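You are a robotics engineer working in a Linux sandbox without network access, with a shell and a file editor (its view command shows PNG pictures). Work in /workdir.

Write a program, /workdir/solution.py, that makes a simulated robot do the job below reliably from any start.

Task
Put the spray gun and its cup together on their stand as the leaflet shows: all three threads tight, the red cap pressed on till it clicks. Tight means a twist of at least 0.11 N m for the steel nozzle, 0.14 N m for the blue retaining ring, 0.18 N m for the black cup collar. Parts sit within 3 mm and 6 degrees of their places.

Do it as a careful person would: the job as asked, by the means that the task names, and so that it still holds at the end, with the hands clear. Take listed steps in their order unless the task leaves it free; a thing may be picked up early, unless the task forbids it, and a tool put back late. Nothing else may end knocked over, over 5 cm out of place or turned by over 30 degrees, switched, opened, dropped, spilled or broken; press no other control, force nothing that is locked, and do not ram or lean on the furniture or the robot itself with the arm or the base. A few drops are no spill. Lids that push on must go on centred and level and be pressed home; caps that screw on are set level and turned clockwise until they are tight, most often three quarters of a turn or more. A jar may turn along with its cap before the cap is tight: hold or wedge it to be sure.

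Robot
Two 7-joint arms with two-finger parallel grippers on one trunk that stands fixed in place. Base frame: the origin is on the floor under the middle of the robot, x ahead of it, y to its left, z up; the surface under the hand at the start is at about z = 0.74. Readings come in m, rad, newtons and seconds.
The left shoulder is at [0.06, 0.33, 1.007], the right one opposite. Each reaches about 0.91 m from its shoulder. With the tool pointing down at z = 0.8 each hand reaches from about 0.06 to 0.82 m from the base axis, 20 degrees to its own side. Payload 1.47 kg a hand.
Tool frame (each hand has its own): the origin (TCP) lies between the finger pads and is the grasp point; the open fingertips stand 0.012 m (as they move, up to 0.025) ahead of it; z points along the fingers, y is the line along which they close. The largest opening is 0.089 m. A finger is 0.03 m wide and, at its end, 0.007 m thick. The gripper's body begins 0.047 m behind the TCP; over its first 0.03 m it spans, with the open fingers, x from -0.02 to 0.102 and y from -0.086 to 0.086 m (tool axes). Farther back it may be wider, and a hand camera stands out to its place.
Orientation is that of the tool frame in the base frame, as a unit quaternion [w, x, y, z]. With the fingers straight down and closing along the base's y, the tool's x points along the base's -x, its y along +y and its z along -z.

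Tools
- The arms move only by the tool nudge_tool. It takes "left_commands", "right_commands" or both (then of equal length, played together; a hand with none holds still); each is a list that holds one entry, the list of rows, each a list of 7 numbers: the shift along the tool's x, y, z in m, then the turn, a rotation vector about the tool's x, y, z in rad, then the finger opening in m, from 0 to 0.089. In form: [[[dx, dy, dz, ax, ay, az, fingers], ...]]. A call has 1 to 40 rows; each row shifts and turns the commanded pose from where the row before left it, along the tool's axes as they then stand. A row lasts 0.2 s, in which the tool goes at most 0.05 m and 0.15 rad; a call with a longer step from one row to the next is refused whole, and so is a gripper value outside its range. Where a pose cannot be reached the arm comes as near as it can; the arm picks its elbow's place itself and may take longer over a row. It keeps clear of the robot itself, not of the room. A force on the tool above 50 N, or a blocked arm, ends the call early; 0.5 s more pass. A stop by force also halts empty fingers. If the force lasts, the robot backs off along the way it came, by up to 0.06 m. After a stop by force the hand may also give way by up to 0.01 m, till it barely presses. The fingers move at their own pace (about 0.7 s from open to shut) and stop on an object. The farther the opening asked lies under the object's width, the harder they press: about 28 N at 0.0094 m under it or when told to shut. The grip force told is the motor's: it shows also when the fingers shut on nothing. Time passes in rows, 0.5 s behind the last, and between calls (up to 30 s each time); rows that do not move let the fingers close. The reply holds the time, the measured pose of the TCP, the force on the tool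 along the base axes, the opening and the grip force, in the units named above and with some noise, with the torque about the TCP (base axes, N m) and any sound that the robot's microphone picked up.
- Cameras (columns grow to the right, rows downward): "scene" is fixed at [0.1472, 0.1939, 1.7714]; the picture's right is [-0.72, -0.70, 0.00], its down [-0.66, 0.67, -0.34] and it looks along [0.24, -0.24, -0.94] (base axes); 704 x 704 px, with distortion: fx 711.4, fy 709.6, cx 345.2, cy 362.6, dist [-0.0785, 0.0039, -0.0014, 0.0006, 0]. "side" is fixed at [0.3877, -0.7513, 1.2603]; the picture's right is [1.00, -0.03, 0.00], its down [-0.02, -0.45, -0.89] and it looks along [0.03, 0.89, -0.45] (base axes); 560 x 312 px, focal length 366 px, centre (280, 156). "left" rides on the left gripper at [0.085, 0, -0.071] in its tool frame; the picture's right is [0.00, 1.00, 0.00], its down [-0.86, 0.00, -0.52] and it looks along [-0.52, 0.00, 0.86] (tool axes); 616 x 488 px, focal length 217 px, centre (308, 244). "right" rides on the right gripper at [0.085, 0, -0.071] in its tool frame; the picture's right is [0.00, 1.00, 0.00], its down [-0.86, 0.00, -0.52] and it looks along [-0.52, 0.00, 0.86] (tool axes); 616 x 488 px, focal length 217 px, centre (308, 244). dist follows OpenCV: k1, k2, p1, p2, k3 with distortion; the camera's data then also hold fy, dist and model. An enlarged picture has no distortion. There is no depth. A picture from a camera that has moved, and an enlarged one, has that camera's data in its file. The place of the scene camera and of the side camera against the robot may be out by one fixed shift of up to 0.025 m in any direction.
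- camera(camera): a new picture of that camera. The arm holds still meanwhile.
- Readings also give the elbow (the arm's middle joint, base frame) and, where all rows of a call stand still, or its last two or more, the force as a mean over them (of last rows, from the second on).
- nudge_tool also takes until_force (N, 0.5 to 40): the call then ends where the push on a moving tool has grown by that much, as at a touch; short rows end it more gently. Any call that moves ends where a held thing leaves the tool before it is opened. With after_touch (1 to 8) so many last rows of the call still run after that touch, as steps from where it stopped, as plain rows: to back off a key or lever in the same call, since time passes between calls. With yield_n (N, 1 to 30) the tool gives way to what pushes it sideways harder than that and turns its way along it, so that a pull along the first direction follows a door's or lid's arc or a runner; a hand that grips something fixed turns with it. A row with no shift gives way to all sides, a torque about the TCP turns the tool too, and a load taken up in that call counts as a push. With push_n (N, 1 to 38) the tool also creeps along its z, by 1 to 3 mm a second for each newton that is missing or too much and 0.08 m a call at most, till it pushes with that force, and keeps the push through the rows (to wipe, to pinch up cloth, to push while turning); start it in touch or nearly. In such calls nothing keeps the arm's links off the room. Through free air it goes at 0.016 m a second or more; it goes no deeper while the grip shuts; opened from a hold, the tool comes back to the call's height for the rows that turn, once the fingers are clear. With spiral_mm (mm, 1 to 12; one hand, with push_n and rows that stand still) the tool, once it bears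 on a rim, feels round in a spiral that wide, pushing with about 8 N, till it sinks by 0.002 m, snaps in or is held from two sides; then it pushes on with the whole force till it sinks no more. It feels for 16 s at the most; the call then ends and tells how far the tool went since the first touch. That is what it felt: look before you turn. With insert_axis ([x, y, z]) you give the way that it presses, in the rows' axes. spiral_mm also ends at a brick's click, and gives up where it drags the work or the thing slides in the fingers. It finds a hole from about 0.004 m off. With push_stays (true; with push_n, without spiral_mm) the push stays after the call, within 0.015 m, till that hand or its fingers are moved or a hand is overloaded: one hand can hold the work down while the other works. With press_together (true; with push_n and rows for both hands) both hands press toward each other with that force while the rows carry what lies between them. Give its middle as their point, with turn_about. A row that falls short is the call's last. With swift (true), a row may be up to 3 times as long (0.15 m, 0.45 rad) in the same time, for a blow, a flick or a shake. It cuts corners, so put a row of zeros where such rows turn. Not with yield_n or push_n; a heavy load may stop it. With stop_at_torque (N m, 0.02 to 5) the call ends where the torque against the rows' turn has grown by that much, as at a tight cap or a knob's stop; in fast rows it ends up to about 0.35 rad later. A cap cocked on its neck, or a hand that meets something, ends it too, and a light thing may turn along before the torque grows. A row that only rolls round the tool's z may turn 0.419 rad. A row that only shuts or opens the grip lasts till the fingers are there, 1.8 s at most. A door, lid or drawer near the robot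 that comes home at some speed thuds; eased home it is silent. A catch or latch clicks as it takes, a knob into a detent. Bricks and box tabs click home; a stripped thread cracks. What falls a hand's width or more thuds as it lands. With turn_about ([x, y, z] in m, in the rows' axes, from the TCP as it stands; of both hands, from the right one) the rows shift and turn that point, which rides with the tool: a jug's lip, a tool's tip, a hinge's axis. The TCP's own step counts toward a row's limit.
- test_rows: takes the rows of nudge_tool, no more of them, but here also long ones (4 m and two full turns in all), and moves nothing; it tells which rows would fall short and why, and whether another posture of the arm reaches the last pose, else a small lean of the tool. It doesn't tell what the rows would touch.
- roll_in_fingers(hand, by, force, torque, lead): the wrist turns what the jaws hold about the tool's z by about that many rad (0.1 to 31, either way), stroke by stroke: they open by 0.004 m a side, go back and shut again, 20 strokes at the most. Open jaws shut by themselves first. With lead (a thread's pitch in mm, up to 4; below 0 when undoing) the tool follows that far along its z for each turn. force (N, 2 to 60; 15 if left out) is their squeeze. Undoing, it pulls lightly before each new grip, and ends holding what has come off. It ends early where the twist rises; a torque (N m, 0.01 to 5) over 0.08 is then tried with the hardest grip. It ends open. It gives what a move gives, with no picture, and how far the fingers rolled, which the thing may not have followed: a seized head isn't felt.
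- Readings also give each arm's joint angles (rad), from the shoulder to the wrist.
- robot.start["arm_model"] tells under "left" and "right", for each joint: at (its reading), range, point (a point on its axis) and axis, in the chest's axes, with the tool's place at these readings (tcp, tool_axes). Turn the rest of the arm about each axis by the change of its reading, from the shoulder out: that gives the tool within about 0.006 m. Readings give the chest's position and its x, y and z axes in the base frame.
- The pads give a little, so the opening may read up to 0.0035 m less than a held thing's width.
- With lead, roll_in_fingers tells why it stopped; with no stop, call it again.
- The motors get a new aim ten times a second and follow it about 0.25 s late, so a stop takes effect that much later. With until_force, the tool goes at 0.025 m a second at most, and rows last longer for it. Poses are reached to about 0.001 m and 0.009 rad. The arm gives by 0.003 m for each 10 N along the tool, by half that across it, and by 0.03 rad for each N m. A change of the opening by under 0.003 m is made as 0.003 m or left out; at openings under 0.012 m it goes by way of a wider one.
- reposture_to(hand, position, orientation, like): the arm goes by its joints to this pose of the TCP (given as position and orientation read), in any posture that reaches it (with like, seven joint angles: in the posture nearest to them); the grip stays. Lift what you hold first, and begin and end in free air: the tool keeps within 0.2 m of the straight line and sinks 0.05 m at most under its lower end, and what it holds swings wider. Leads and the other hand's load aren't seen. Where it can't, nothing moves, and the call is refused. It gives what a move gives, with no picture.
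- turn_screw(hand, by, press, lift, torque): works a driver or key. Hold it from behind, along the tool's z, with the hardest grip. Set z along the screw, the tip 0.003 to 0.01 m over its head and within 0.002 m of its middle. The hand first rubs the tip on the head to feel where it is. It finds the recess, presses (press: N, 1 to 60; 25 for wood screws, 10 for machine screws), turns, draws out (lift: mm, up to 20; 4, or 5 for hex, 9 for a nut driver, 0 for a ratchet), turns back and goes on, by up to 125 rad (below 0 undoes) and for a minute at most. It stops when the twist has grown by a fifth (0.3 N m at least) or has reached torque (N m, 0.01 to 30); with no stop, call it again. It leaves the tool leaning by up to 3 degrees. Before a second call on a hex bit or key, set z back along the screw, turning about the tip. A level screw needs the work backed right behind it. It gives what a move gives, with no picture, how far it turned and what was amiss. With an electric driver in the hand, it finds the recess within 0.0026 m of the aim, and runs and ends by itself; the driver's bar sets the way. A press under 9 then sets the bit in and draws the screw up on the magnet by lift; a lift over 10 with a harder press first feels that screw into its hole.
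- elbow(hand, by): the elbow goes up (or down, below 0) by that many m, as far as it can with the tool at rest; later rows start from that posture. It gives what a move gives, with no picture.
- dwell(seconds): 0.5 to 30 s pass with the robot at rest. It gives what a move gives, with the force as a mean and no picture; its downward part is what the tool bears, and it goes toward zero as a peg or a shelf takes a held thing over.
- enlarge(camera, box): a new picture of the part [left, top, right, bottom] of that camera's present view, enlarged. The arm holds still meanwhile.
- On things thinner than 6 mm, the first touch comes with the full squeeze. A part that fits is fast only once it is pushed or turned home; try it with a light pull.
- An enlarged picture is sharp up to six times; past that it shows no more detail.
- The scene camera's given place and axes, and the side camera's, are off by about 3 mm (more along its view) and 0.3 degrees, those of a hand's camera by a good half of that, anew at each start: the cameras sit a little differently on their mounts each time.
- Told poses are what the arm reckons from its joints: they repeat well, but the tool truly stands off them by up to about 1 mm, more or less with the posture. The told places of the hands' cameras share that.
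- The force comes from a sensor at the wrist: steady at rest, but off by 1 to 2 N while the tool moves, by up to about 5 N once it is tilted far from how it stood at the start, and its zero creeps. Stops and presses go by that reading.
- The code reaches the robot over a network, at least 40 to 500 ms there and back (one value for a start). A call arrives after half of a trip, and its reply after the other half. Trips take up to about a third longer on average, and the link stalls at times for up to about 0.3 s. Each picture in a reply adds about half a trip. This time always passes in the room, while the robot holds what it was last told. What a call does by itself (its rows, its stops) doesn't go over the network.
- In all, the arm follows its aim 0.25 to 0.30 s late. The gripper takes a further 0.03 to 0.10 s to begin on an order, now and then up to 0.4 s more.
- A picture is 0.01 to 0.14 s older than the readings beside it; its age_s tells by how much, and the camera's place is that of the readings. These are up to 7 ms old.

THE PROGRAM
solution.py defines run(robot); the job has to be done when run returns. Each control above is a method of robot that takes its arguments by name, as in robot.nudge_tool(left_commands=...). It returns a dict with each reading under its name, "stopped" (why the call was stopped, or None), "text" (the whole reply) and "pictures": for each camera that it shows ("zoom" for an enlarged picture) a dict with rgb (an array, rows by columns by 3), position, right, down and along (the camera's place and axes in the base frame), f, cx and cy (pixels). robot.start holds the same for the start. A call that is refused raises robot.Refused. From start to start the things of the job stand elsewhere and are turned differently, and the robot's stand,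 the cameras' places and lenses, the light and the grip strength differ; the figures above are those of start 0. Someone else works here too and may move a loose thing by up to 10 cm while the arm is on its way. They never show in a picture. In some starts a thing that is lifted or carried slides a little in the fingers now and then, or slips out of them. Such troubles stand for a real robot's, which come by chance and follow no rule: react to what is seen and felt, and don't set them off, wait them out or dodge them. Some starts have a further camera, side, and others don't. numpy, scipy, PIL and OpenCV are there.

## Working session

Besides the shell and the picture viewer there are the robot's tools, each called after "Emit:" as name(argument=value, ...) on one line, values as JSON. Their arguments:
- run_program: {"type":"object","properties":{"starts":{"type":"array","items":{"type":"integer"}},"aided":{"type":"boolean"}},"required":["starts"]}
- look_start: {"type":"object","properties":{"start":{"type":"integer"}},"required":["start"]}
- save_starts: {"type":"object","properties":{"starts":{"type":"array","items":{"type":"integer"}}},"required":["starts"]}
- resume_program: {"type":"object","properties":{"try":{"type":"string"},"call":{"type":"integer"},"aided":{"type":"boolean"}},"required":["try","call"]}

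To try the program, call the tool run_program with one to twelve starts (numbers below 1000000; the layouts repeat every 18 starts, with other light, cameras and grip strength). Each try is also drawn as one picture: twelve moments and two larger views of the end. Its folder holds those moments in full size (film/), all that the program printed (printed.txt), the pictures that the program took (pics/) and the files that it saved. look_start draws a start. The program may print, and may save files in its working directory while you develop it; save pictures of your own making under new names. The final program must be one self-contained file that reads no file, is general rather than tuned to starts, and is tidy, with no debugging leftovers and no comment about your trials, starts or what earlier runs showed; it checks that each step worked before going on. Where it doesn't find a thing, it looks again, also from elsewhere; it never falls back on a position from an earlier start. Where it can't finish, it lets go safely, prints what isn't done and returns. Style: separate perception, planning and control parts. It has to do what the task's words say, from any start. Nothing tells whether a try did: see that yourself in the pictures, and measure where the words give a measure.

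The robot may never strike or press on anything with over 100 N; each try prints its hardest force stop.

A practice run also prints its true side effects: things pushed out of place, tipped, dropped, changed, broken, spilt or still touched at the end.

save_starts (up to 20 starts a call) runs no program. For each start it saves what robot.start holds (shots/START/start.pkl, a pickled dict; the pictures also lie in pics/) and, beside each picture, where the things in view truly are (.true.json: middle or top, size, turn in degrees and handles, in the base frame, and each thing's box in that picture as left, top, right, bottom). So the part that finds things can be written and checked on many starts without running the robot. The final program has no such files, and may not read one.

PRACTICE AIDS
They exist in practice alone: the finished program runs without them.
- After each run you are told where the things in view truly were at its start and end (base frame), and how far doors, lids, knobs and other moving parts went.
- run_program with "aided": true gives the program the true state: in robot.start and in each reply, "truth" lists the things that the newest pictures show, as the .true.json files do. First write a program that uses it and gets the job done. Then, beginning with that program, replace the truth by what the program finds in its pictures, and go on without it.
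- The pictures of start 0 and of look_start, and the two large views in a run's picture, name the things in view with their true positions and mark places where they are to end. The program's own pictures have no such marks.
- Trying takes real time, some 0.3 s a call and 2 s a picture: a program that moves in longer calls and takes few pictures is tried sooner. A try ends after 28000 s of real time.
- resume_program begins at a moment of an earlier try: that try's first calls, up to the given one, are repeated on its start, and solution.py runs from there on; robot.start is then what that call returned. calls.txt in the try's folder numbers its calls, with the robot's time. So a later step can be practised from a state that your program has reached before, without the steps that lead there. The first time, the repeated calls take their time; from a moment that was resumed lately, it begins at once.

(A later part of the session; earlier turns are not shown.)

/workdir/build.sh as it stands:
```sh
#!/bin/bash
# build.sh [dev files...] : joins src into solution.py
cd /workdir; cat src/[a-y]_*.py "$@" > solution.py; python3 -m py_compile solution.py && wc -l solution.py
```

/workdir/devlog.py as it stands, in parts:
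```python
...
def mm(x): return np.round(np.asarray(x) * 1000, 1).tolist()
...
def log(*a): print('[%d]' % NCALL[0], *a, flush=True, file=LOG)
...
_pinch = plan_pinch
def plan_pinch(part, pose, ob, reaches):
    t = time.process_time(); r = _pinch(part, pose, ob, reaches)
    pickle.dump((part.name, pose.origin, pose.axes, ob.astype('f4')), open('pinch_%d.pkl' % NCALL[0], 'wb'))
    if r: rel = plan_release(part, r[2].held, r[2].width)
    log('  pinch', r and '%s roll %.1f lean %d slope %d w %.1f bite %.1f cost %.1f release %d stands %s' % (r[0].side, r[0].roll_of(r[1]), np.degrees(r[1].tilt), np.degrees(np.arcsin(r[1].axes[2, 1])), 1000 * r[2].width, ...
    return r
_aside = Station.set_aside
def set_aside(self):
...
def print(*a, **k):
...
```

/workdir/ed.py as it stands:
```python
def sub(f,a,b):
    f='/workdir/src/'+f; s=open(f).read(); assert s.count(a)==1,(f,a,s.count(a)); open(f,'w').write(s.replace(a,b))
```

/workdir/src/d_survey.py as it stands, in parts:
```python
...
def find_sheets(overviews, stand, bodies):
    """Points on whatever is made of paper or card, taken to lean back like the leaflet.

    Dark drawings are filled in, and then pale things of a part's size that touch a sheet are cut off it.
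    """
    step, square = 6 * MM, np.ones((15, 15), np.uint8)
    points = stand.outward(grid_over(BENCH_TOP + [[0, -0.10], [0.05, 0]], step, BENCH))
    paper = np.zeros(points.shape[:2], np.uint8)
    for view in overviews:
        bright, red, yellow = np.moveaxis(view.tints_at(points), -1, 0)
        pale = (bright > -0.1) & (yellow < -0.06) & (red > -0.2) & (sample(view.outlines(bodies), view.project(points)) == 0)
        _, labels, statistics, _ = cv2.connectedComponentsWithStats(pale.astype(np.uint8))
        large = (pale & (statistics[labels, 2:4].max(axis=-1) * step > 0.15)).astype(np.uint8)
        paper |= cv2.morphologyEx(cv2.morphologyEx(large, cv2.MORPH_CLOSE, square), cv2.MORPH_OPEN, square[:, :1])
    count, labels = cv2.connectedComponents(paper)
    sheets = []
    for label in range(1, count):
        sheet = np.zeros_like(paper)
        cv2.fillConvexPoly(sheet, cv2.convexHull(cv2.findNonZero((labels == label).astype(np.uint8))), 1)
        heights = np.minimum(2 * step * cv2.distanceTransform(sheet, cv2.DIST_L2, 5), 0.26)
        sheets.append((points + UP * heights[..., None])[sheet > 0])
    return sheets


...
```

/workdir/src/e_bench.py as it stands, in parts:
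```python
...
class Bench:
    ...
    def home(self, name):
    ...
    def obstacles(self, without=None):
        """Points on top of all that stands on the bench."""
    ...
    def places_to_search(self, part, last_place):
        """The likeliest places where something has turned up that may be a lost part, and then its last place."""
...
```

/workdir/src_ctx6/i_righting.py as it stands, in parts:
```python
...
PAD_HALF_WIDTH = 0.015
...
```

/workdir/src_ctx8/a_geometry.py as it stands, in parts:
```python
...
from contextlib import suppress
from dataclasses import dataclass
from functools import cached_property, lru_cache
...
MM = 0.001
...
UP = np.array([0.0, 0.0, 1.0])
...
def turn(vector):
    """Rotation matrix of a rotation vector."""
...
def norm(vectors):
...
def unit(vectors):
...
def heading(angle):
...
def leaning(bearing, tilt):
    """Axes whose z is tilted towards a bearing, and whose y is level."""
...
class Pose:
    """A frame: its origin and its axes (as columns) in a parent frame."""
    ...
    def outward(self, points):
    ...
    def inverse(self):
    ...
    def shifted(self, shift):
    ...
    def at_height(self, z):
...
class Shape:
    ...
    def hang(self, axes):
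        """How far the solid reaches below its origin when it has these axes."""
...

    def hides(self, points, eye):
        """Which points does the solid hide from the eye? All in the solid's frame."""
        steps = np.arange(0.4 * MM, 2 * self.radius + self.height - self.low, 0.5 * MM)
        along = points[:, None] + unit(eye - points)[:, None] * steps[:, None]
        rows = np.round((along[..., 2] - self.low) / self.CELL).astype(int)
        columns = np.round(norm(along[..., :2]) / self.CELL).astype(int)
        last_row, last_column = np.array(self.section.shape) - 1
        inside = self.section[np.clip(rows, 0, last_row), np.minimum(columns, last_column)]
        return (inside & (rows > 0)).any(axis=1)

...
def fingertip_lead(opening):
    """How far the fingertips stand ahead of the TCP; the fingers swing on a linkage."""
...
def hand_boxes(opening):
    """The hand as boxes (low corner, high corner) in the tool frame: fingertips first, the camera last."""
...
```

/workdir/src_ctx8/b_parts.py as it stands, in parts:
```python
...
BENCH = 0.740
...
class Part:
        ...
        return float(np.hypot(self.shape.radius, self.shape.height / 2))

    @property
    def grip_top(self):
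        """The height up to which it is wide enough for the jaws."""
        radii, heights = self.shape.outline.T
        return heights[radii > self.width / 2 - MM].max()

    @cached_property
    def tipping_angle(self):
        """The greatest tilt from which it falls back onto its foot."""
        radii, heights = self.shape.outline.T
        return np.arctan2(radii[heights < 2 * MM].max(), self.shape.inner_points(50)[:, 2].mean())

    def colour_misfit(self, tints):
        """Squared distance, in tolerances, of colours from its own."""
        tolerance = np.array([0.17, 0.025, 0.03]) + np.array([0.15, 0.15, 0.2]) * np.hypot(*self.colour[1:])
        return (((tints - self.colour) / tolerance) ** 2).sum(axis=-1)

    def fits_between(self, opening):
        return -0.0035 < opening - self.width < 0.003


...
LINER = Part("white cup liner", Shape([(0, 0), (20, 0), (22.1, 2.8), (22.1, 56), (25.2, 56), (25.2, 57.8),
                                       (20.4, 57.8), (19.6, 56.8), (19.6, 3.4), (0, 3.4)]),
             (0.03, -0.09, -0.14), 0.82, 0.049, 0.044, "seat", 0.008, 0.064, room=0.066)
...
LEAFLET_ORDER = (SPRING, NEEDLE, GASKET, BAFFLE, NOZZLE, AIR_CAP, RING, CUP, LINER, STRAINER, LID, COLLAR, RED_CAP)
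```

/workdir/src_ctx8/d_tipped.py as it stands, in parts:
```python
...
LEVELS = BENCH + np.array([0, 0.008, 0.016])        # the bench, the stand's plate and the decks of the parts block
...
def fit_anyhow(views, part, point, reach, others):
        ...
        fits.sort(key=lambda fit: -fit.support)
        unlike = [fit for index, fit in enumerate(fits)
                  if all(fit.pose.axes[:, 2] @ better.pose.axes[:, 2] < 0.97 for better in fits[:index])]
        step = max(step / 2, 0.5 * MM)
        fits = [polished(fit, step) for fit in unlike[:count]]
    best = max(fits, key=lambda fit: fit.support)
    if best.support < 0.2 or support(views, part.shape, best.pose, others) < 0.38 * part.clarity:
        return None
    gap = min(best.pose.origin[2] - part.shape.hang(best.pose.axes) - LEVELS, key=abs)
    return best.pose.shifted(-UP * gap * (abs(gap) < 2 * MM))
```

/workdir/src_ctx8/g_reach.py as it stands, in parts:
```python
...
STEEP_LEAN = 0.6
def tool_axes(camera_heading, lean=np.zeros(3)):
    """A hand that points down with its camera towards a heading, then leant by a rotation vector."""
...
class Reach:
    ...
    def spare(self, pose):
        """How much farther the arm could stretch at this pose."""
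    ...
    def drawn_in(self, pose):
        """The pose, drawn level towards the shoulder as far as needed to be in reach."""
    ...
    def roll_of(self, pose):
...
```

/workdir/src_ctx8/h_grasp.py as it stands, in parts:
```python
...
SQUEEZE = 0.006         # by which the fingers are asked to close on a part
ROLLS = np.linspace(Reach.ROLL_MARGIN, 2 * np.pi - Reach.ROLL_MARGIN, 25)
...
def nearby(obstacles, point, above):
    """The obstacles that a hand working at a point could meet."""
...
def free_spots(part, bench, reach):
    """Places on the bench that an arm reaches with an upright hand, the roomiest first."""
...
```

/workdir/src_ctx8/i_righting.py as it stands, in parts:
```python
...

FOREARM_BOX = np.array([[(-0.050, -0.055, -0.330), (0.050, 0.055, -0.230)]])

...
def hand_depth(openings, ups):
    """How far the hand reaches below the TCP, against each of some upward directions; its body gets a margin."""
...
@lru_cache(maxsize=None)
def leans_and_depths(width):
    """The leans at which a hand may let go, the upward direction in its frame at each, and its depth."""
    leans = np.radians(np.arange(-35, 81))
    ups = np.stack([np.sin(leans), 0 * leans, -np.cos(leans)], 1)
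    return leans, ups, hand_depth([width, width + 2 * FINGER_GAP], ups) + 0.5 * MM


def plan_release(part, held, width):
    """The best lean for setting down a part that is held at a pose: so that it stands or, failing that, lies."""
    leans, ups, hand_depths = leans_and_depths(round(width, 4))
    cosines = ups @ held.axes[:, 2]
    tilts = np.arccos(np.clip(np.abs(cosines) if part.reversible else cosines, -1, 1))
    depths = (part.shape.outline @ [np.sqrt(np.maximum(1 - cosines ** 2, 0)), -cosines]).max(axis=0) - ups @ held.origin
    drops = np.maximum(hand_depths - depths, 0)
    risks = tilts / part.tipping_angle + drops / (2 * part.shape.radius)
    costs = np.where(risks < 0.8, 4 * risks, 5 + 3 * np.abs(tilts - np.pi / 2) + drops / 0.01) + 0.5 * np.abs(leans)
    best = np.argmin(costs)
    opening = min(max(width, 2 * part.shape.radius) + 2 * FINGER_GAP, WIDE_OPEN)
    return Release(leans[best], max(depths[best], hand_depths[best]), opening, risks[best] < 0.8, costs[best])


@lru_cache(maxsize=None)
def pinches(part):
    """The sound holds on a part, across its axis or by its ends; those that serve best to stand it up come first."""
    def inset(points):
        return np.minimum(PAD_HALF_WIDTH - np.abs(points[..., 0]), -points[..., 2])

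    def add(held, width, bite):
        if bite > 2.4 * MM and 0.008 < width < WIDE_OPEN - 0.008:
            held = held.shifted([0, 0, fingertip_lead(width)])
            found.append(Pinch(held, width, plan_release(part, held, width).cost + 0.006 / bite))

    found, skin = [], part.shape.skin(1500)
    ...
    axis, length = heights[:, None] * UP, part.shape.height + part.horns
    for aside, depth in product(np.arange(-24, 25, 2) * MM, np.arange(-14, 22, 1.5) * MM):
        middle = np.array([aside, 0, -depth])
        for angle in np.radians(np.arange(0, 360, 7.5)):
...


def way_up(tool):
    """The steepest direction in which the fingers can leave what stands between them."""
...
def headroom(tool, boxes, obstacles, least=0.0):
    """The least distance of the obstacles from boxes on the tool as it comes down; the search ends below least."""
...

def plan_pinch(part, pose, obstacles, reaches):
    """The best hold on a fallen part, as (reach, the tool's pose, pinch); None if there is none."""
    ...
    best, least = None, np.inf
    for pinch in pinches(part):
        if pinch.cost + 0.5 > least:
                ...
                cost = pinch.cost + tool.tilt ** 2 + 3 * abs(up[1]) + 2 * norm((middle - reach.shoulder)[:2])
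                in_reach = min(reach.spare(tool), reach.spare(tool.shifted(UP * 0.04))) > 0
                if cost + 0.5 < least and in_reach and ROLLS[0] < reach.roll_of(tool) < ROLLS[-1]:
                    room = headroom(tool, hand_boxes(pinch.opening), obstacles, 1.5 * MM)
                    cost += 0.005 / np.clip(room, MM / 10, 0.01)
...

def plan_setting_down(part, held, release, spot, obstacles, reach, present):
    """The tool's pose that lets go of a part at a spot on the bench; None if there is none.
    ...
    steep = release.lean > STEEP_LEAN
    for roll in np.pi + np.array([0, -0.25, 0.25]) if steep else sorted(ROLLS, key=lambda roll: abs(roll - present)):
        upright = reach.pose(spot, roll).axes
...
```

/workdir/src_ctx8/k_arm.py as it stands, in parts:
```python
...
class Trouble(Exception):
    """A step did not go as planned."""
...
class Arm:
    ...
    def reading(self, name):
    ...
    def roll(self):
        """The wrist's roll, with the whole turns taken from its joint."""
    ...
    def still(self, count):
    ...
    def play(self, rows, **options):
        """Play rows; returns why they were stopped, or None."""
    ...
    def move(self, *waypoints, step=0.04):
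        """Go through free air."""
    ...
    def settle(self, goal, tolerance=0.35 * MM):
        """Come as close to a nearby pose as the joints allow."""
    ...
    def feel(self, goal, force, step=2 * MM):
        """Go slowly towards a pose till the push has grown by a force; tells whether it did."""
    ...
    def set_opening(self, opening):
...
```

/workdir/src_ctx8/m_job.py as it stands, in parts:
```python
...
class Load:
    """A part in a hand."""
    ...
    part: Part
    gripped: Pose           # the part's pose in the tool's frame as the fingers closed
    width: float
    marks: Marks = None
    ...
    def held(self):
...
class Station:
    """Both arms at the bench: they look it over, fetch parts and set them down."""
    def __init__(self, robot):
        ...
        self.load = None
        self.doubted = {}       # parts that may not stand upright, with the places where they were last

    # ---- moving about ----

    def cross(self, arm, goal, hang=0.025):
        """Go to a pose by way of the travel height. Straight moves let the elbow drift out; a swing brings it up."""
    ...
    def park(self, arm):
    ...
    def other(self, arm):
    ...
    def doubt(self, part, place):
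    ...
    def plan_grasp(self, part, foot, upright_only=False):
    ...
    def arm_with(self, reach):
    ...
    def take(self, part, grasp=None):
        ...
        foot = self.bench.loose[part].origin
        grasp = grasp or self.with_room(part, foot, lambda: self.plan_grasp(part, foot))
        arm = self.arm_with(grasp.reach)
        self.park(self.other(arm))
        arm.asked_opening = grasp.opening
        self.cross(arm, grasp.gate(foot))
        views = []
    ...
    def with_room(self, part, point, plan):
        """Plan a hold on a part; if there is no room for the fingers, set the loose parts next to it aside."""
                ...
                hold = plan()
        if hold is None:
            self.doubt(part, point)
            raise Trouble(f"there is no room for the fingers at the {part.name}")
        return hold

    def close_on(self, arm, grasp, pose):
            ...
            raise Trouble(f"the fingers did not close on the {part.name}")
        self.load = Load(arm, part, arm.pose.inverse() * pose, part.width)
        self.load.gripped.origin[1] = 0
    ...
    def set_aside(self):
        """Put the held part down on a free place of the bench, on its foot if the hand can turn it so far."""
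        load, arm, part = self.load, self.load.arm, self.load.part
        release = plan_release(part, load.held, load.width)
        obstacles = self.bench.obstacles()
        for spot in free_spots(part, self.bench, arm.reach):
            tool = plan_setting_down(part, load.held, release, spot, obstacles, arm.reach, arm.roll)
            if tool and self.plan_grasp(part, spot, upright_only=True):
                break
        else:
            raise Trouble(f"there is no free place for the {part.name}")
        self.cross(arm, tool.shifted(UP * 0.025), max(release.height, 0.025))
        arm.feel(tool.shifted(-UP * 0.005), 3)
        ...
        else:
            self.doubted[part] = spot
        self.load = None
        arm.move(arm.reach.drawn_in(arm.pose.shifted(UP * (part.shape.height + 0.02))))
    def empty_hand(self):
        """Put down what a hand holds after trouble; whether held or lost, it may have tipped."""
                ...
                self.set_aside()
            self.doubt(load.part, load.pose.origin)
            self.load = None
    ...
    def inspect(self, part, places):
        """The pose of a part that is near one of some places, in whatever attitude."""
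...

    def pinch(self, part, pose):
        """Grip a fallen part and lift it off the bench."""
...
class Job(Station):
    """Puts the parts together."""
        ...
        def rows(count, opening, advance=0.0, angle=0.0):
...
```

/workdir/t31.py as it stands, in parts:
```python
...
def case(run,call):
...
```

View /workdir/pics/g.png

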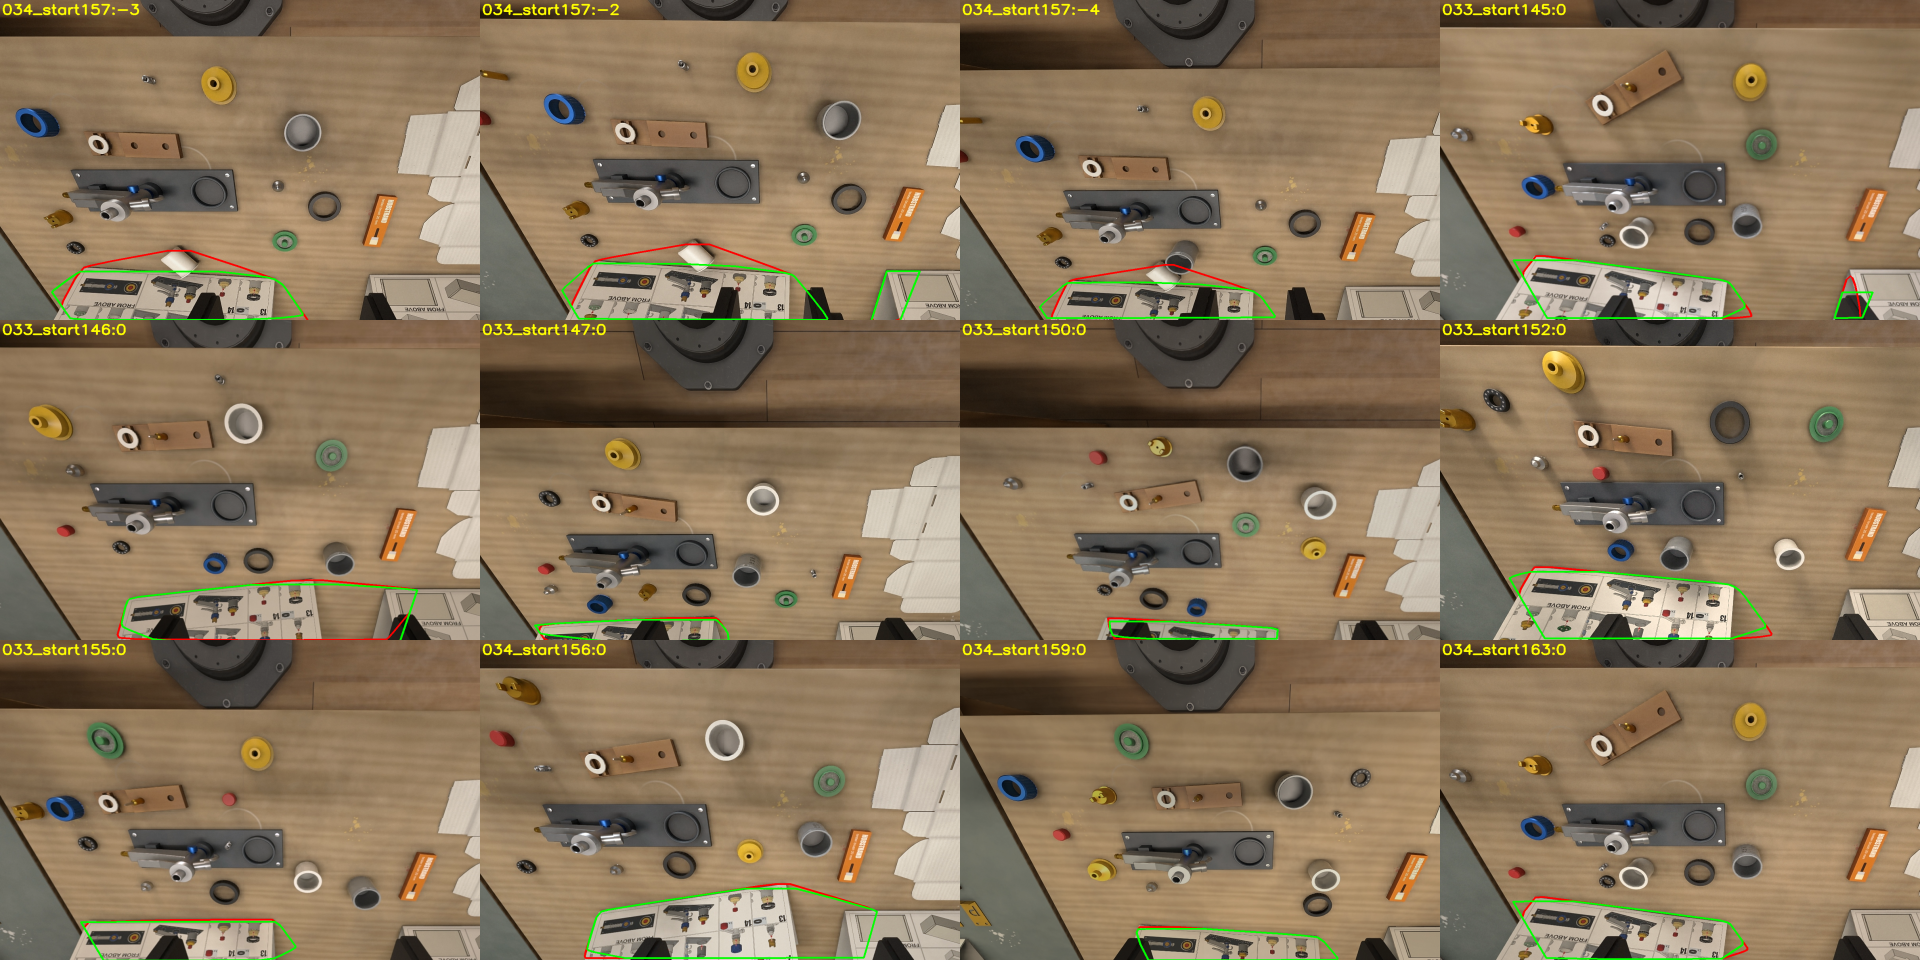

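```bash
cd /workdir; python3 - <<'E'
from ed import sub
sub('d_survey.py','''        paper |= cv2.morphologyEx(cv2.morphologyEx(large, cv2.MORPH_CLOSE, square), cv2.MORPH_OPEN, square[:, :1])
''','''        solid = cv2.morphologyEx(cv2.morphologyEx(large, cv2.MORPH_CLOSE, square), cv2.MORPH_OPEN, square[:, :1])
        paper |= large & cv2.dilate(solid, square[:3, :3]) | solid
''')
sub('i_righting.py','np.arange(-24, 25, 2) * MM','np.linspace(-25, 25, 21) * MM')
sub('i_righting.py','''def leans_and_depths(width):
    """The leans at which a hand may let go, the upward direction in its frame at each, and its depth."""
    leans = np.radians(np.arange(-35, 81))''','''def leans_and_depths(width, steepest):
    """The leans at which a hand may let go, the upward direction in its frame at each, and its depth."""
    leans = np.arange(-STEEP_LEAN, steepest, np.radians(1))''')
sub('i_righting.py','def plan_release(part, held, width):','def plan_release(part, held, width, steepest):')
sub('i_righting.py','leans_and_depths(round(width, 4))','leans_and_depths(round(width, 4), steepest)')
sub('i_righting.py','def pinches(part):','def pinches(part, steepest):')
sub('i_righting.py','plan_release(part, held, width).cost','plan_release(part, held, width, steepest).cost')
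sub('i_righting.py','def plan_pinch(part, pose, obstacles, reaches):','def plan_pinch(part, pose, obstacles, reaches, steepest):')
sub('i_righting.py','in pinches(part):','in pinches(part, steepest):')
sub('i_righting.py','''FOREARM_BOX =''','''STEEPEST_RELEASE = np.radians(80)
STEEP_ROLLS = np.pi + np.array([0, -0.25, 0.25, -0.5, 0.5, -0.75, 0.75, -1, 1])
FOREARM_BOX =''')
sub('i_righting.py','''    for roll in np.pi + np.array([0, -0.25, 0.25]) if steep else''','''    for roll in STEEP_ROLLS if steep else''')
E
cat > t34.py <<'E'
from t31 import *
for run,call in (('034_start162',227),('034_start163',362),('033_start152',112)):
    part,pose,b,R=case(run,call);ob=b.obstacles()
    for st in (80,55,35):
        t=time.time();r=plan_pinch(part,pose,ob,R,np.radians(st))
        if r is None: print(part.name,st,'none');continue
        reach,tool,pn=r;rel=plan_release(part,pn.held,pn.width,np.radians(st));t1=time.time()
        sp=free_spots(part,b,reach)
        ok=[(s,T) for s in sp if (T:=plan_setting_down(part,pn.held,rel,s,ob,reach,3))]
        print(part.name,st,'lean %d w %.1f release %d stands %s'%(np.degrees(tool.tilt),pn.width*1000,np.degrees(rel.lean),rel.stands),len(sp),len(ok),[(s[:2],round(reach.roll_of(T)-np.pi,1)) for s,T in ok[:4]],'%.0f+%.0f s'%(t1-t,time.time()-t1))
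E
python3 t34.py
```

```text
grey outer cup 80 lean 14 w 51.6 release 74 stands True 31 6 [(array([0.35, 0.13]), np.float64(-1.0)), (array([0.35, 0.11]), np.float64(-1.0)), (array([0.35, 0.15]), np.float64(-1.0)), (array([0.37, 0.13]), np.float64(-1.0))] 4+4 s
grey outer cup 55 lean 37 w 51.6 release 52 stands True 31 29 [(array([0.35, 0.13]), np.float64(-1.0)), (array([0.35, 0.11]), np.float64(-1.0)), (array([0.35, 0.15]), np.float64(-1.0)), (array([0.61, 0.27]), np.float64(0.0))] 4+4 s
grey outer cup 35 lean 37 w 51.6 release 34 stands True 31 29 [(array([0.35, 0.13]), np.float64(-1.0)), (array([0.35, 0.11]), np.float64(-0.7)), (array([0.35, 0.15]), np.float64(-1.0)), (array([0.61, 0.27]), np.float64(0.0))] 4+3 s
red spout cap 80 lean 21 w 21.8 release 64 stands False 91 46 [(array([ 0.35, -0.14]), np.float64(-1.1)), (array([ 0.45, -0.18]), np.float64(-0.8)), (array([ 0.43, -0.18]), np.float64(-1.0)), (array([ 0.37, -0.16]), np.float64(-1.1))] 4+13 s
red spout cap 55 lean 28 w 21.8 release 54 stands False 91 63 [(array([ 0.35, -0.14]), np.float64(-1.0)), (array([ 0.45, -0.18]), np.float64(-0.8)), (array([ 0.43, -0.18]), np.float64(-0.8)), (array([ 0.37, -0.16]), np.float64(-1.0))] 4+13 s
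red spout cap 35 lean 36 w 21.8 release 34 stands False 91 72 [(array([ 0.63, -0.12]), np.float64(-0.3)), (array([ 0.35, -0.14]), np.float64(-1.0)), (array([ 0.45, -0.18]), np.float64(-0.5)), (array([ 0.43, -0.18]), np.float64(-0.8))] 4+12 s
paint needle 80 none
paint needle 55 none
paint needle 35 none
```

```bash
cd /workdir; grep -h "anyhow" runs/033_start152/log.txt | cut -c1-220; grep -h "anyhow" runs/03[0-4]*/log.txt | grep -v none | sed -E 's/.*anyhow (.*) v[0-9]+ v[0-9]+ v[0-9]+ at.*tilt ([0-9]+) mid.*true \(.*, ([0-9]+)\)/\1 est \2 true \3/' | awk '$NF>3' | sort | uniq -c | awk '{$1="";printf "%s;", $0}'
```

```text
[112]   anyhow paint needle v108 v110 v112 at [471.4, 95.3, 748.0] score 0.00 sup 0.50 tilt 87 mid [471.4, 108.6, 745.9] true ([0.6, -0.6, -0.9], 90)
[134]   anyhow paint needle v130 v132 v134 at [471.4, 97.3, 748.0] score 0.00 sup 0.53 tilt 89 mid [471.4, 108.4, 744.8] true ([0.6, -0.4, 0.2], 90)
[156]   anyhow paint needle v152 v154 v156 at [471.4, 97.3, 748.0] score 0.00 sup 0.56 tilt 91 mid [471.4, 108.5, 744.6] true ([0.6, -0.5, 0.4], 90)
[178]   anyhow paint needle v174 v176 v178 at [471.4, 97.3, 748.0] score 0.00 sup 0.47 tilt 91 mid [470.9, 108.4, 744.6] true ([1.1, -0.4, 0.4], 90)
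[200]   anyhow paint needle v196 v198 v200 at [471.4, 97.3, 748.0] score 0.00 sup 0.62 tilt 89 mid [471.4, 108.4, 744.9] true ([0.6, -0.4, 0.1], 90)
[222]   anyhow paint needle v218 v220 v222 at [471.4, 97.3, 748.0] score 0.00 sup 0.41 tilt 88 mid [470.9, 108.4, 745.3] true ([1.1, -0.4, -0.3], 90)
 black baffle ring est 81 true 90; black baffle ring est 89 true 90; black cup collar est 178 true 180; black cup collar est 90 true 90; blue retaining ring est 178 true 180; blue retaining ring est 180 true 180; blue retaining ring est 88 true 90; blue retaining ring est 90 true 90; brass air cap est 93 true 95; brass air cap est 97 true 95; grey outer cup est 82 true 90; grey outer cup est 89 true 90; needle spring est 86 true 90; needle spring est 87 true 90; needle spring est 89 true 90; needle spring est 90 true 90; needle spring est 91 true 90; needle spring est 93 true 90; paint needle est 11 true 12; paint needle est 18 true 90; paint needle est 70 true 71; paint needle est 87 true 90; paint needle est 88 true 90; paint needle est 89 true 90; paint needle est 90 true 90; paint needle est 91 true 90; red spout cap est 178 true 180; red spout cap est 180 true 180; red spout cap est 89 true 90; red spout cap est 91 true 90; steel nozzle est 118 true 118; steel nozzle est 88 true 90; steel nozzle est 89 true 90; white cup liner est 86 true 87; white cup liner est 87 true 87;
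```

```bash
cd /workdir; python3 - <<'E'
from ed import sub
sub('a_geometry.py','''    def hides(self, points, eye):''','''    @cached_property
    def resting_tilts(self):
        """The tilts at which the solid lies on one of the longer sides of its hull."""
        hull = cv2.convexHull(np.float32([*self.outline, *self.outline * [-1, 1]]))[:, 0]
        sides = np.roll(hull, -1, axis=0) - hull
        return np.arccos(unit(sides)[norm(sides) > 6 * MM, 0])

    def hides(self, points, eye):''')
sub('d_tipped.py','''    gap = min(best.pose.origin[2] - part.shape.hang(best.pose.axes) - LEVELS, key=abs)
    return best.pose.shifted(-UP * gap * (abs(gap) < 2 * MM))
''','''    return at_rest(part, best.pose)


def at_rest(part, pose):
    """The pose, laid exactly onto a side of the part and onto a known level, if it is close to them."""
    x, y, z = pose.axes[:, 2]
    tilt = np.arccos(np.clip(z, -1, 1))
    turned = min(part.shape.resting_tilts - tilt, key=abs)
    axes = leaning(np.arctan2(y, x), tilt + turned * (abs(turned) < np.radians(4.5)))
    pose = Pose(pose.outward(part.middle) - axes @ part.middle, axes)
    gap = min(pose.origin[2] - part.shape.hang(axes) - LEVELS, key=abs)
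    return pose.shifted(-UP * gap * (abs(gap) < 2 * MM))
''')
E
cat > t34.py <<'E'
from t31 import *
for p in LEAFLET_ORDER: print(p.name,np.unique(np.degrees(p.shape.resting_tilts).round()))
for call in (112,134,156,178,200,222):
    part,pose,b,R=case('033_start152',call);ob=b.obstacles();pose=at_rest(part,pose)
    t=time.time();r=plan_pinch(part,pose,ob,R,STEEPEST_RELEASE)
    if r is None: print(part.name,'none');continue
    reach,tool,pn=r;rel=plan_release(part,pn.held,pn.width,STEEPEST_RELEASE);t1=time.time()
    print(part.name,'lean %d w %.1f release %d stands %s'%(np.degrees(tool.tilt),pn.width*1000,np.degrees(rel.lean),rel.stands),pn.held.outward(part.middle)*1000,headroom(tool,hand_boxes(pn.opening),ob),t1-t)
E
python3 t34.py
```

```text
needle spring [  0.  90. 180.]
paint needle [ 0. 90. 97.]
white gasket [  0. 180.]
black baffle ring [  0.  90. 180.]
steel nozzle [  0.  90. 118.]
brass air cap [  0.  95. 180.]
blue retaining ring [  0.  90. 180.]
grey outer cup [  0.  90. 180.]
white cup liner [  0.  87. 180.]
green strainer [  0.  44. 146. 180.]
yellow cup lid [  0. 105. 127. 180.]
black cup collar [  0.  90. 180.]
red spout cap [  0.  90. 180.]
paint needle none
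paint needle none
paint needle none
paint needle none
paint needle none
paint needle none
```

```bash
cd /workdir; cat > t34.py <<'E'
from t31 import *
part,pose,b,R=case('033_start152',134);ob=b.obstacles();pose=at_rest(part,pose);m=pose.outward(part.middle);print(m,pose.axes[:,2],b.stand.origin)
obs=nearby(ob,np.append(m[:2],BENCH),BENCH+2*MM)
for pn in pinches(part,STEEPEST_RELEASE):
  if pn.width>0.05:
    for spin in range(0,360,15):
        fr=pose.axes@turn(UP*np.radians(spin));tool=Pose(m-fr@part.middle,fr)*pn.held.inverse()
        if tool.axes[2,2]<-0.99 and abs(pn.held.origin[0])>0.009:
            up=tool.axes[2];d=hand_depth([pn.width],up[None])[0]
            if tool.origin[2]-d<BENCH-0.001: continue
            B=hand_boxes(pn.opening)
            print(pn.held.origin*1000,tool.axes[:,0],'floor %.1f'%(1000*(tool.origin[2]-d-BENCH)),[round(r.roll_of(tool),1) for r in R],np.array([1000*headroom(tool,B[i:i+1],obs) for i in range(len(B))]).round())
E
python3 t34.py
```

```text
[0.47 0.11 0.74] [-0.02  1.   -0.  ] [0.52 0.06 0.  ]
[10.  29.5 17. ] [1.   0.02 0.  ] floor 0.5 [np.float64(2.6), np.float64(3.9)] [ 0.  2.  4.  5. 12. 25. 18. 38. 18. 45.  9.  3. 37. 75.  5.  0.]
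[ 10.  -29.5  17. ] [-1.   -0.02 -0.  ] floor 0.5 [np.float64(5.8), np.float64(0.8)] [ 0.  0.  0.  0. 21.  0. 33.  0. 41.  2.  0.  0. 37.  0. 57. 67.]
[-10.   29.5  17. ] [1.   0.02 0.  ] floor 0.5 [np.float64(2.6), np.float64(3.9)] [ 0.  0.  0.  0.  0. 21.  0. 33.  2. 41.  0.  0. 37. 57.  5. 19.]
[-10.  -29.5  17. ] [-1.   -0.02 -0.  ] floor 0.5 [np.float64(5.8), np.float64(0.8)] [ 2.  0.  5.  4. 25. 12. 38. 18. 45. 18.  9.  3. 37.  0. 77. 67.]
[-10.   29.5  18.5] [1.   0.02 0.  ] floor 2.0 [np.float64(2.6), np.float64(3.9)] [ 0.  0.  0.  0.  0. 22.  0. 34.  4. 42.  0.  0. 39. 57.  6. 19.]
[-10.  -29.5  18.5] [-1.   -0.02 -0.  ] floor 2.0 [np.float64(5.8), np.float64(0.8)] [ 2.  0.  6.  6. 26. 12. 40. 18. 47. 18. 10.  3. 39.  0. 77. 69.]
[10.  29.5 18.5] [1.   0.02 0.  ] floor 2.0 [np.float64(2.6), np.float64(3.9)] [ 0.  2.  6.  6. 12. 26. 18. 40. 18. 47. 10.  3. 39. 76.  6.  0.]
[ 10.  -29.5  18.5] [-1.   -0.02 -0.  ] floor 2.0 [np.float64(5.8), np.float64(0.8)] [ 0.  0.  0.  0. 22.  0. 34.  0. 42.  4.  0.  0. 39.  0. 57. 69.]
[-12.5  29.5  18.5] [1.   0.02 0.  ] floor 2.0 [np.float64(2.6), np.float64(3.9)] [ 0.  0.  0.  0.  0. 22.  0. 34.  4. 42.  0.  0. 39. 54.  6. 21.]
[-12.5 -29.5  18.5] [-1.   -0.02 -0.  ] floor 2.0 [np.float64(5.8), np.float64(0.8)] [ 4.  3.  7.  6. 28. 14. 41. 20. 48. 21. 11.  5. 39.  0. 80. 69.]
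[12.5 29.5 18.5] [1.   0.02 0.  ] floor 2.0 [np.float64(2.6), np.float64(4.0)] [ 3.  4.  6.  7. 14. 28. 20. 41. 21. 48. 11.  5. 39. 78.  6.  0.]
[ 12.5 -29.5  18.5] [-1.   -0.02 -0.  ] floor 2.0 [np.float64(5.8), np.float64(0.8)] [ 0.  0.  0.  0. 22.  0. 34.  0. 42.  4.  0.  0. 39.  0. 55. 69.]
[12.5 29.5 17. ] [1.   0.02 0.  ] floor 0.5 [np.float64(2.6), np.float64(4.0)] [ 3.  4.  5.  6. 14. 26. 20. 40. 20. 46.  9.  5. 38. 77.  5.  0.]
[ 12.5 -29.5  17. ] [-1.   -0.02 -0.  ] floor 0.5 [np.float64(5.8), np.float64(0.8)] [ 0.  0.  0.  0. 21.  0. 33.  0. 41.  2.  0.  0. 37.  0. 54. 67.]
[-12.5  29.5  17. ] [1.   0.02 0.  ] floor 0.5 [np.float64(2.6), np.float64(3.9)] [ 0.  0.  0.  0.  0. 21.  0. 33.  2. 41.  0.  0. 37. 54.  5. 20.]
[-12.5 -29.5  17. ] [-1.   -0.02 -0.  ] floor 0.5 [np.float64(5.8), np.float64(0.8)] [ 4.  3.  6.  5. 26. 14. 40. 20. 46. 20.  9.  5. 38.  0. 79. 67.]
```

```bash
cd /workdir; cat >> src/i_righting.py <<'E'


def plan_drawing_out(part, pose, obstacles, reaches):
    """How shut fingertips roll a part out of a tight place: (reach, the tool's pose on top of it, stroke), or None."""
    skin = pose.outward(part.shape.skin(1500))
    floor, top = skin[:, 2].min(), skin[skin[:, 2] > skin[:, 2].max() - 0.5 * MM].mean(axis=0)
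    obstacles = nearby(obstacles, np.append(top[:2], floor), floor + 2 * MM)
    distances = cKDTree(obstacles[:, :2]).query

    def worth(angle):
        moved = skin + heading(angle) * DRAWING_STROKE / 2
        return min(distances(moved[:, :2])[0].min(), 0.03) - 0.3 * min(norm(moved[0] - reach.shoulder) for reach in reaches)

    for angle in sorted(np.radians(np.arange(0, 360, 15)), key=worth, reverse=True)[:7]:
        for lean, camera_side, reach in product((0, 0.15, 0.3, 0.45), (0, np.pi), reaches):
            axes, stroke = tool_axes(angle + camera_side, heading(angle + np.pi / 2) * lean), heading(angle) * DRAWING_STROKE
            tool = Pose(top - axes[:, 2] * fingertip_lead(0), axes)
            if (PAD_HALF_WIDTH * lean < top[2] - floor and can_work_at(reach, tool) and can_work_at(reach, tool.shifted(stroke))
                    and min(headroom(tool.shifted(shift), hand_boxes(0), obstacles) for shift in (0, stroke)) > 1.5 * MM):
                return reach, tool, stroke
    return None
E
python3 - <<'E'
from ed import sub
sub('i_righting.py','''STEEP_ROLLS =''','''DRAWING_STROKE = 0.028
STEEP_ROLLS =''')
sub('i_righting.py','''                in_reach = min(reach.spare(tool), reach.spare(tool.shifted(UP * 0.04))) > 0
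                if cost + 0.5 < least and in_reach and ROLLS[0] < reach.roll_of(tool) < ROLLS[-1]:
''','''                if cost + 0.5 < least and can_work_at(reach, tool):
''')
sub('i_righting.py','''def plan_pinch(''','''def can_work_at(reach, tool):
    return min(reach.spare(tool), reach.spare(tool.shifted(UP * 0.04))) > 0 and ROLLS[0] < reach.roll_of(tool) < ROLLS[-1]


def plan_pinch(''')

sub('m_job.py','''    gripped: Pose           # the part's pose in the tool's frame as the fingers closed
''','''    taken_at: Pose          # the tool's pose as the fingers closed
    gripped: Pose           # the part's pose in the tool's frame at that time
''')
sub('m_job.py','Load(arm, part, arm.pose.inverse() * pose, part.width)','Load(arm, part, arm.pose, arm.pose.inverse() * pose, part.width)')
sub('m_job.py','''        self.doubted = {}       # parts that may not stand upright, with the places where they were last
''','''        self.doubted = {}       # parts that may not stand upright, with the places where they were last
        self.steepest = STEEPEST_RELEASE
''')
sub('m_job.py','''        grasp = grasp or self.with_room(part, foot, lambda: self.plan_grasp(part, foot))
''','''        grasp = grasp or self.with_room(part, foot, lambda: self.plan_grasp(part, foot))
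        if grasp is None:
            self.doubt(part, foot)
            raise Trouble(f"there is no room for the fingers at the {part.name}")
''')
sub('m_job.py','''        if hold is None:
            self.doubt(part, point)
            raise Trouble(f"there is no room for the fingers at the {part.name}")
        return hold
''','''        return hold
''')
sub('m_job.py','''        """Put the held part down on a free place of the bench, on its foot if the hand can turn it so far."""
        load, arm, part = self.load, self.load.arm, self.load.part
        release = plan_release(part, load.held, load.width)
''','''        """Put the held part down on a free place of the bench, on its foot if the hand can turn it so far.

        If there is no such place, it goes back to where it was taken, and the hand leans less from then on.
        """
        load, arm, part = self.load, self.load.arm, self.load.part
        release = plan_release(part, load.held, load.width, self.steepest)
''')
sub('m_job.py','''            raise Trouble(f"there is no free place for the {part.name}")
''','''            tool, release = load.taken_at, replace(release, opening=load.width + 0.008, stands=False)
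            self.steepest = max(self.steepest - 0.4, STEEP_LEAN)
''')
sub('m_job.py','''            self.doubted[part] = spot
''','''            self.doubted[part] = load.pose.outward(part.middle)
''')
s=open('src/m_job.py').read();a=s.index('    def pinch(self, part, pose):');b=s.index('# ====',a)
s=s[:a]+'''    def pinch(self, part, pose, reach, tool, pinch):
        """Grip a fallen part and lift it off the bench."""
        arm, above = self.arm_with(reach), reach.drawn_in(tool.shifted(way_up(tool) * (2 * part.size + 0.01)))
        self.park(self.other(arm))
        arm.asked_opening = pinch.opening
        self.cross(arm, above)
        arm.settle(tool.shifted(way_up(tool) * 0.02))
        if not arm.feel(tool, 4, 4 * MM):
            arm.settle(tool, 0.6 * MM)
        if norm(arm.pose.origin - tool.origin) < 3 * MM:
            arm.set_opening(pinch.width - SQUEEZE)
        if arm.grips and abs(arm.opening - pinch.width) < 0.004:
            self.load = Load(arm, part, arm.pose, arm.pose.inverse() * pose, pinch.width)
        else:
            arm.set_opening(pinch.opening)
        arm.move(above)
        if self.load is None:
            raise Trouble(f"the fingers did not close on the fallen {part.name}")

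    def draw_out(self, part, pose):
        """Roll a part out of a tight place under the shut fingertips."""
        plan = plan_drawing_out(part, pose, self.bench.obstacles(), self.reaches)
        if plan is None:
            raise Trouble(f"there is no room for the fingers at the fallen {part.name}")
        reach, tool, stroke = plan
        arm = self.arm_with(reach)
        self.park(self.other(arm))
        arm.asked_opening = 0.0
        self.cross(arm, tool.shifted(UP * 0.015))
        if arm.feel(tool.shifted(-UP * 0.003), 3):
            arm.play(arm.rows([arm.pose.shifted(stroke)], 2 * MM) + arm.still(2), push_n=4)
        arm.move(arm.pose.shifted(UP * 0.02))
        return pose.outward(part.middle) + stroke / 2

    def stand_up(self, part):
        """Find a lost or doubted part, and turn and move it till it is seen to stand where it can be taken."""
        places = self.bench.places_to_search(part, self.doubted.pop(part, self.bench.home(part.home)))
        for _ in range(7):
            pose = self.inspect(part, places)
            middle = pose.outward(part.middle)
            standing = self.bench.standing(part, middle - part.middle)
            if pose.tilt < 0.09 and (part.reversible or pose.axes[2, 2] > 0) and self.plan_grasp(part, standing.origin):
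                self.doubted.pop(part, None)
                self.bench.loose[part] = standing
                return
            self.doubt(part, middle)
            hold = self.with_room(
                part, middle, lambda: plan_pinch(part, pose, self.bench.obstacles(), self.reaches, self.steepest))
            if hold:
                self.pinch(part, pose, *hold)
                self.empty_hand()
            else:
                self.doubt(part, self.draw_out(part, pose))
            places = [self.doubted[part]]
        raise Trouble(f"the {part.name} does not stand")


'''+s[b:]
open('src/m_job.py','w').write(s)
sub('a_geometry.py','import dataclass','import dataclass, replace')
sub('m_job.py','self.doubt(load.part, load.pose.origin)','self.doubt(load.part, load.pose.outward(load.part.middle))')
E
grep -n "def empty_hand" -A10 src/m_job.py
```

```text
264:    def empty_hand(self):
265-        """Put down what a hand holds after trouble; whether held or lost, it may have tipped."""
266-        load = self.load
267-        if load:
268-            if load.arm.grips:
269-                self.set_aside()
270-            self.doubt(load.part, load.pose.outward(load.part.middle))
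271-            self.load = None
272-
273-    # ---- standing a fallen part up ----
274-
```

```bash
cd /workdir; python3 - <<'E'
s=open('devlog.py').read()
s=s.replace("def plan_pinch(part, pose, ob, reaches):\n    t = time.process_time(); r = _pinch(part, pose, ob, reaches)","def plan_pinch(part, pose, ob, reaches, steepest):\n    t = time.process_time(); r = _pinch(part, pose, ob, reaches, steepest)")
s=s.replace("plan_release(part, r[2].held, r[2].width)","plan_release(part, r[2].held, r[2].width, steepest)")
s=s.replace("_aside = Station.set_aside","""_draw = plan_drawing_out
def plan_drawing_out(*a):
    r = _draw(*a); log('  draw out', r and (r[0].side, mm(r[1].origin), 'lean', np.degrees(r[1].tilt), mm(r[2]))); return r
_down = plan_setting_down
def plan_setting_down(part, held, release, spot, ob, reach, present):
    r = _down(part, held, release, spot, ob, reach, present)
    if r: log('  spot', mm(spot), 'roll %.1f lean %d' % (reach.roll_of(r), np.degrees(release.lean)))
    return r
_aside = Station.set_aside""")
open('devlog.py','w').write(s)
E
cat > t34.py <<'E'
from t31 import *
for run,call in (('033_start152',134),('034_start157',390)):
    part,pose,b,R=case(run,call);ob=b.obstacles();pose=at_rest(part,pose)
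    if part is LINER: ob=ob[(ob[:,0]<0.6)|(ob[:,0]>0.77)]
    t=time.time();r=plan_drawing_out(part,pose,ob,R);print(r and (r[0].side,r[1].origin,r[1].axes,r[2]*1000),time.time()-t)
    t=time.time();r=plan_pinch(part,pose,ob,R,STEEPEST_RELEASE);print(r and np.degrees(r[1].tilt),time.time()-t)
E
python3 t34.py
cat > ex15.py <<'E'
def run(robot):
    job = Job(robot)
    for arm in job.arms:
        job.park(job.other(arm)); sign = 1 if arm.side == 'left' else -1
        for x, y in ((0.35, 0.13), (0.45, 0.22), (0.5, 0.0), (0.64, 0.2)):
            for off in (-1, -0.5, 0.5, 1):
                for lean in (0.85, 1.3):
                    spot = np.array([x, y * sign, 0.78]); up = arm.reach.pose(spot, np.pi + off).axes
                    tool = Pose(spot, turn(up[:, 1] * lean) @ up); wrist = tool.outward([0, 0, -arm.reach.wrist_back])
                    if norm((wrist - arm.reach.shoulder)[:2]) < 0.28 or arm.reach.spare(tool) < 0: continue
                    try:
                        job.cross(arm, tool.at_height(0.99)); j = arm.reading('joint angles')
                        t = robot.test_rows(**{arm.side + '_commands': [arm.rows([tool])]})['text']
                        print(arm.side[0], x, y, off, lean, 'OK' if 'every row is in reach' in t else t[:200], j.round(1), int(1000 * arm.reading('elbow')[2]), 'roll %.1f' % (arm.roll - np.pi))
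                    except Trouble as e: print(arm.side[0], x, y, off, lean, 'TROUBLE', str(e)[:150])
                    try: job.park(arm)
                    except Trouble as e: print('park', e)
E
./build.sh devlog.py ex15.py
```

```text
None 3.5297701358795166
None 5.997287034988403
('left', array([0.74, 0.04, 0.81]), array([[-0.96,  0.  ,  0.3 ],
       [-0.  ,  1.  , -0.  ],
       [-0.3 , -0.  , -0.96]]), array([-28.,   0.,   0.])) 0.10126662254333496
23.598000852408006 13.129292249679565
2338 solution.py
```

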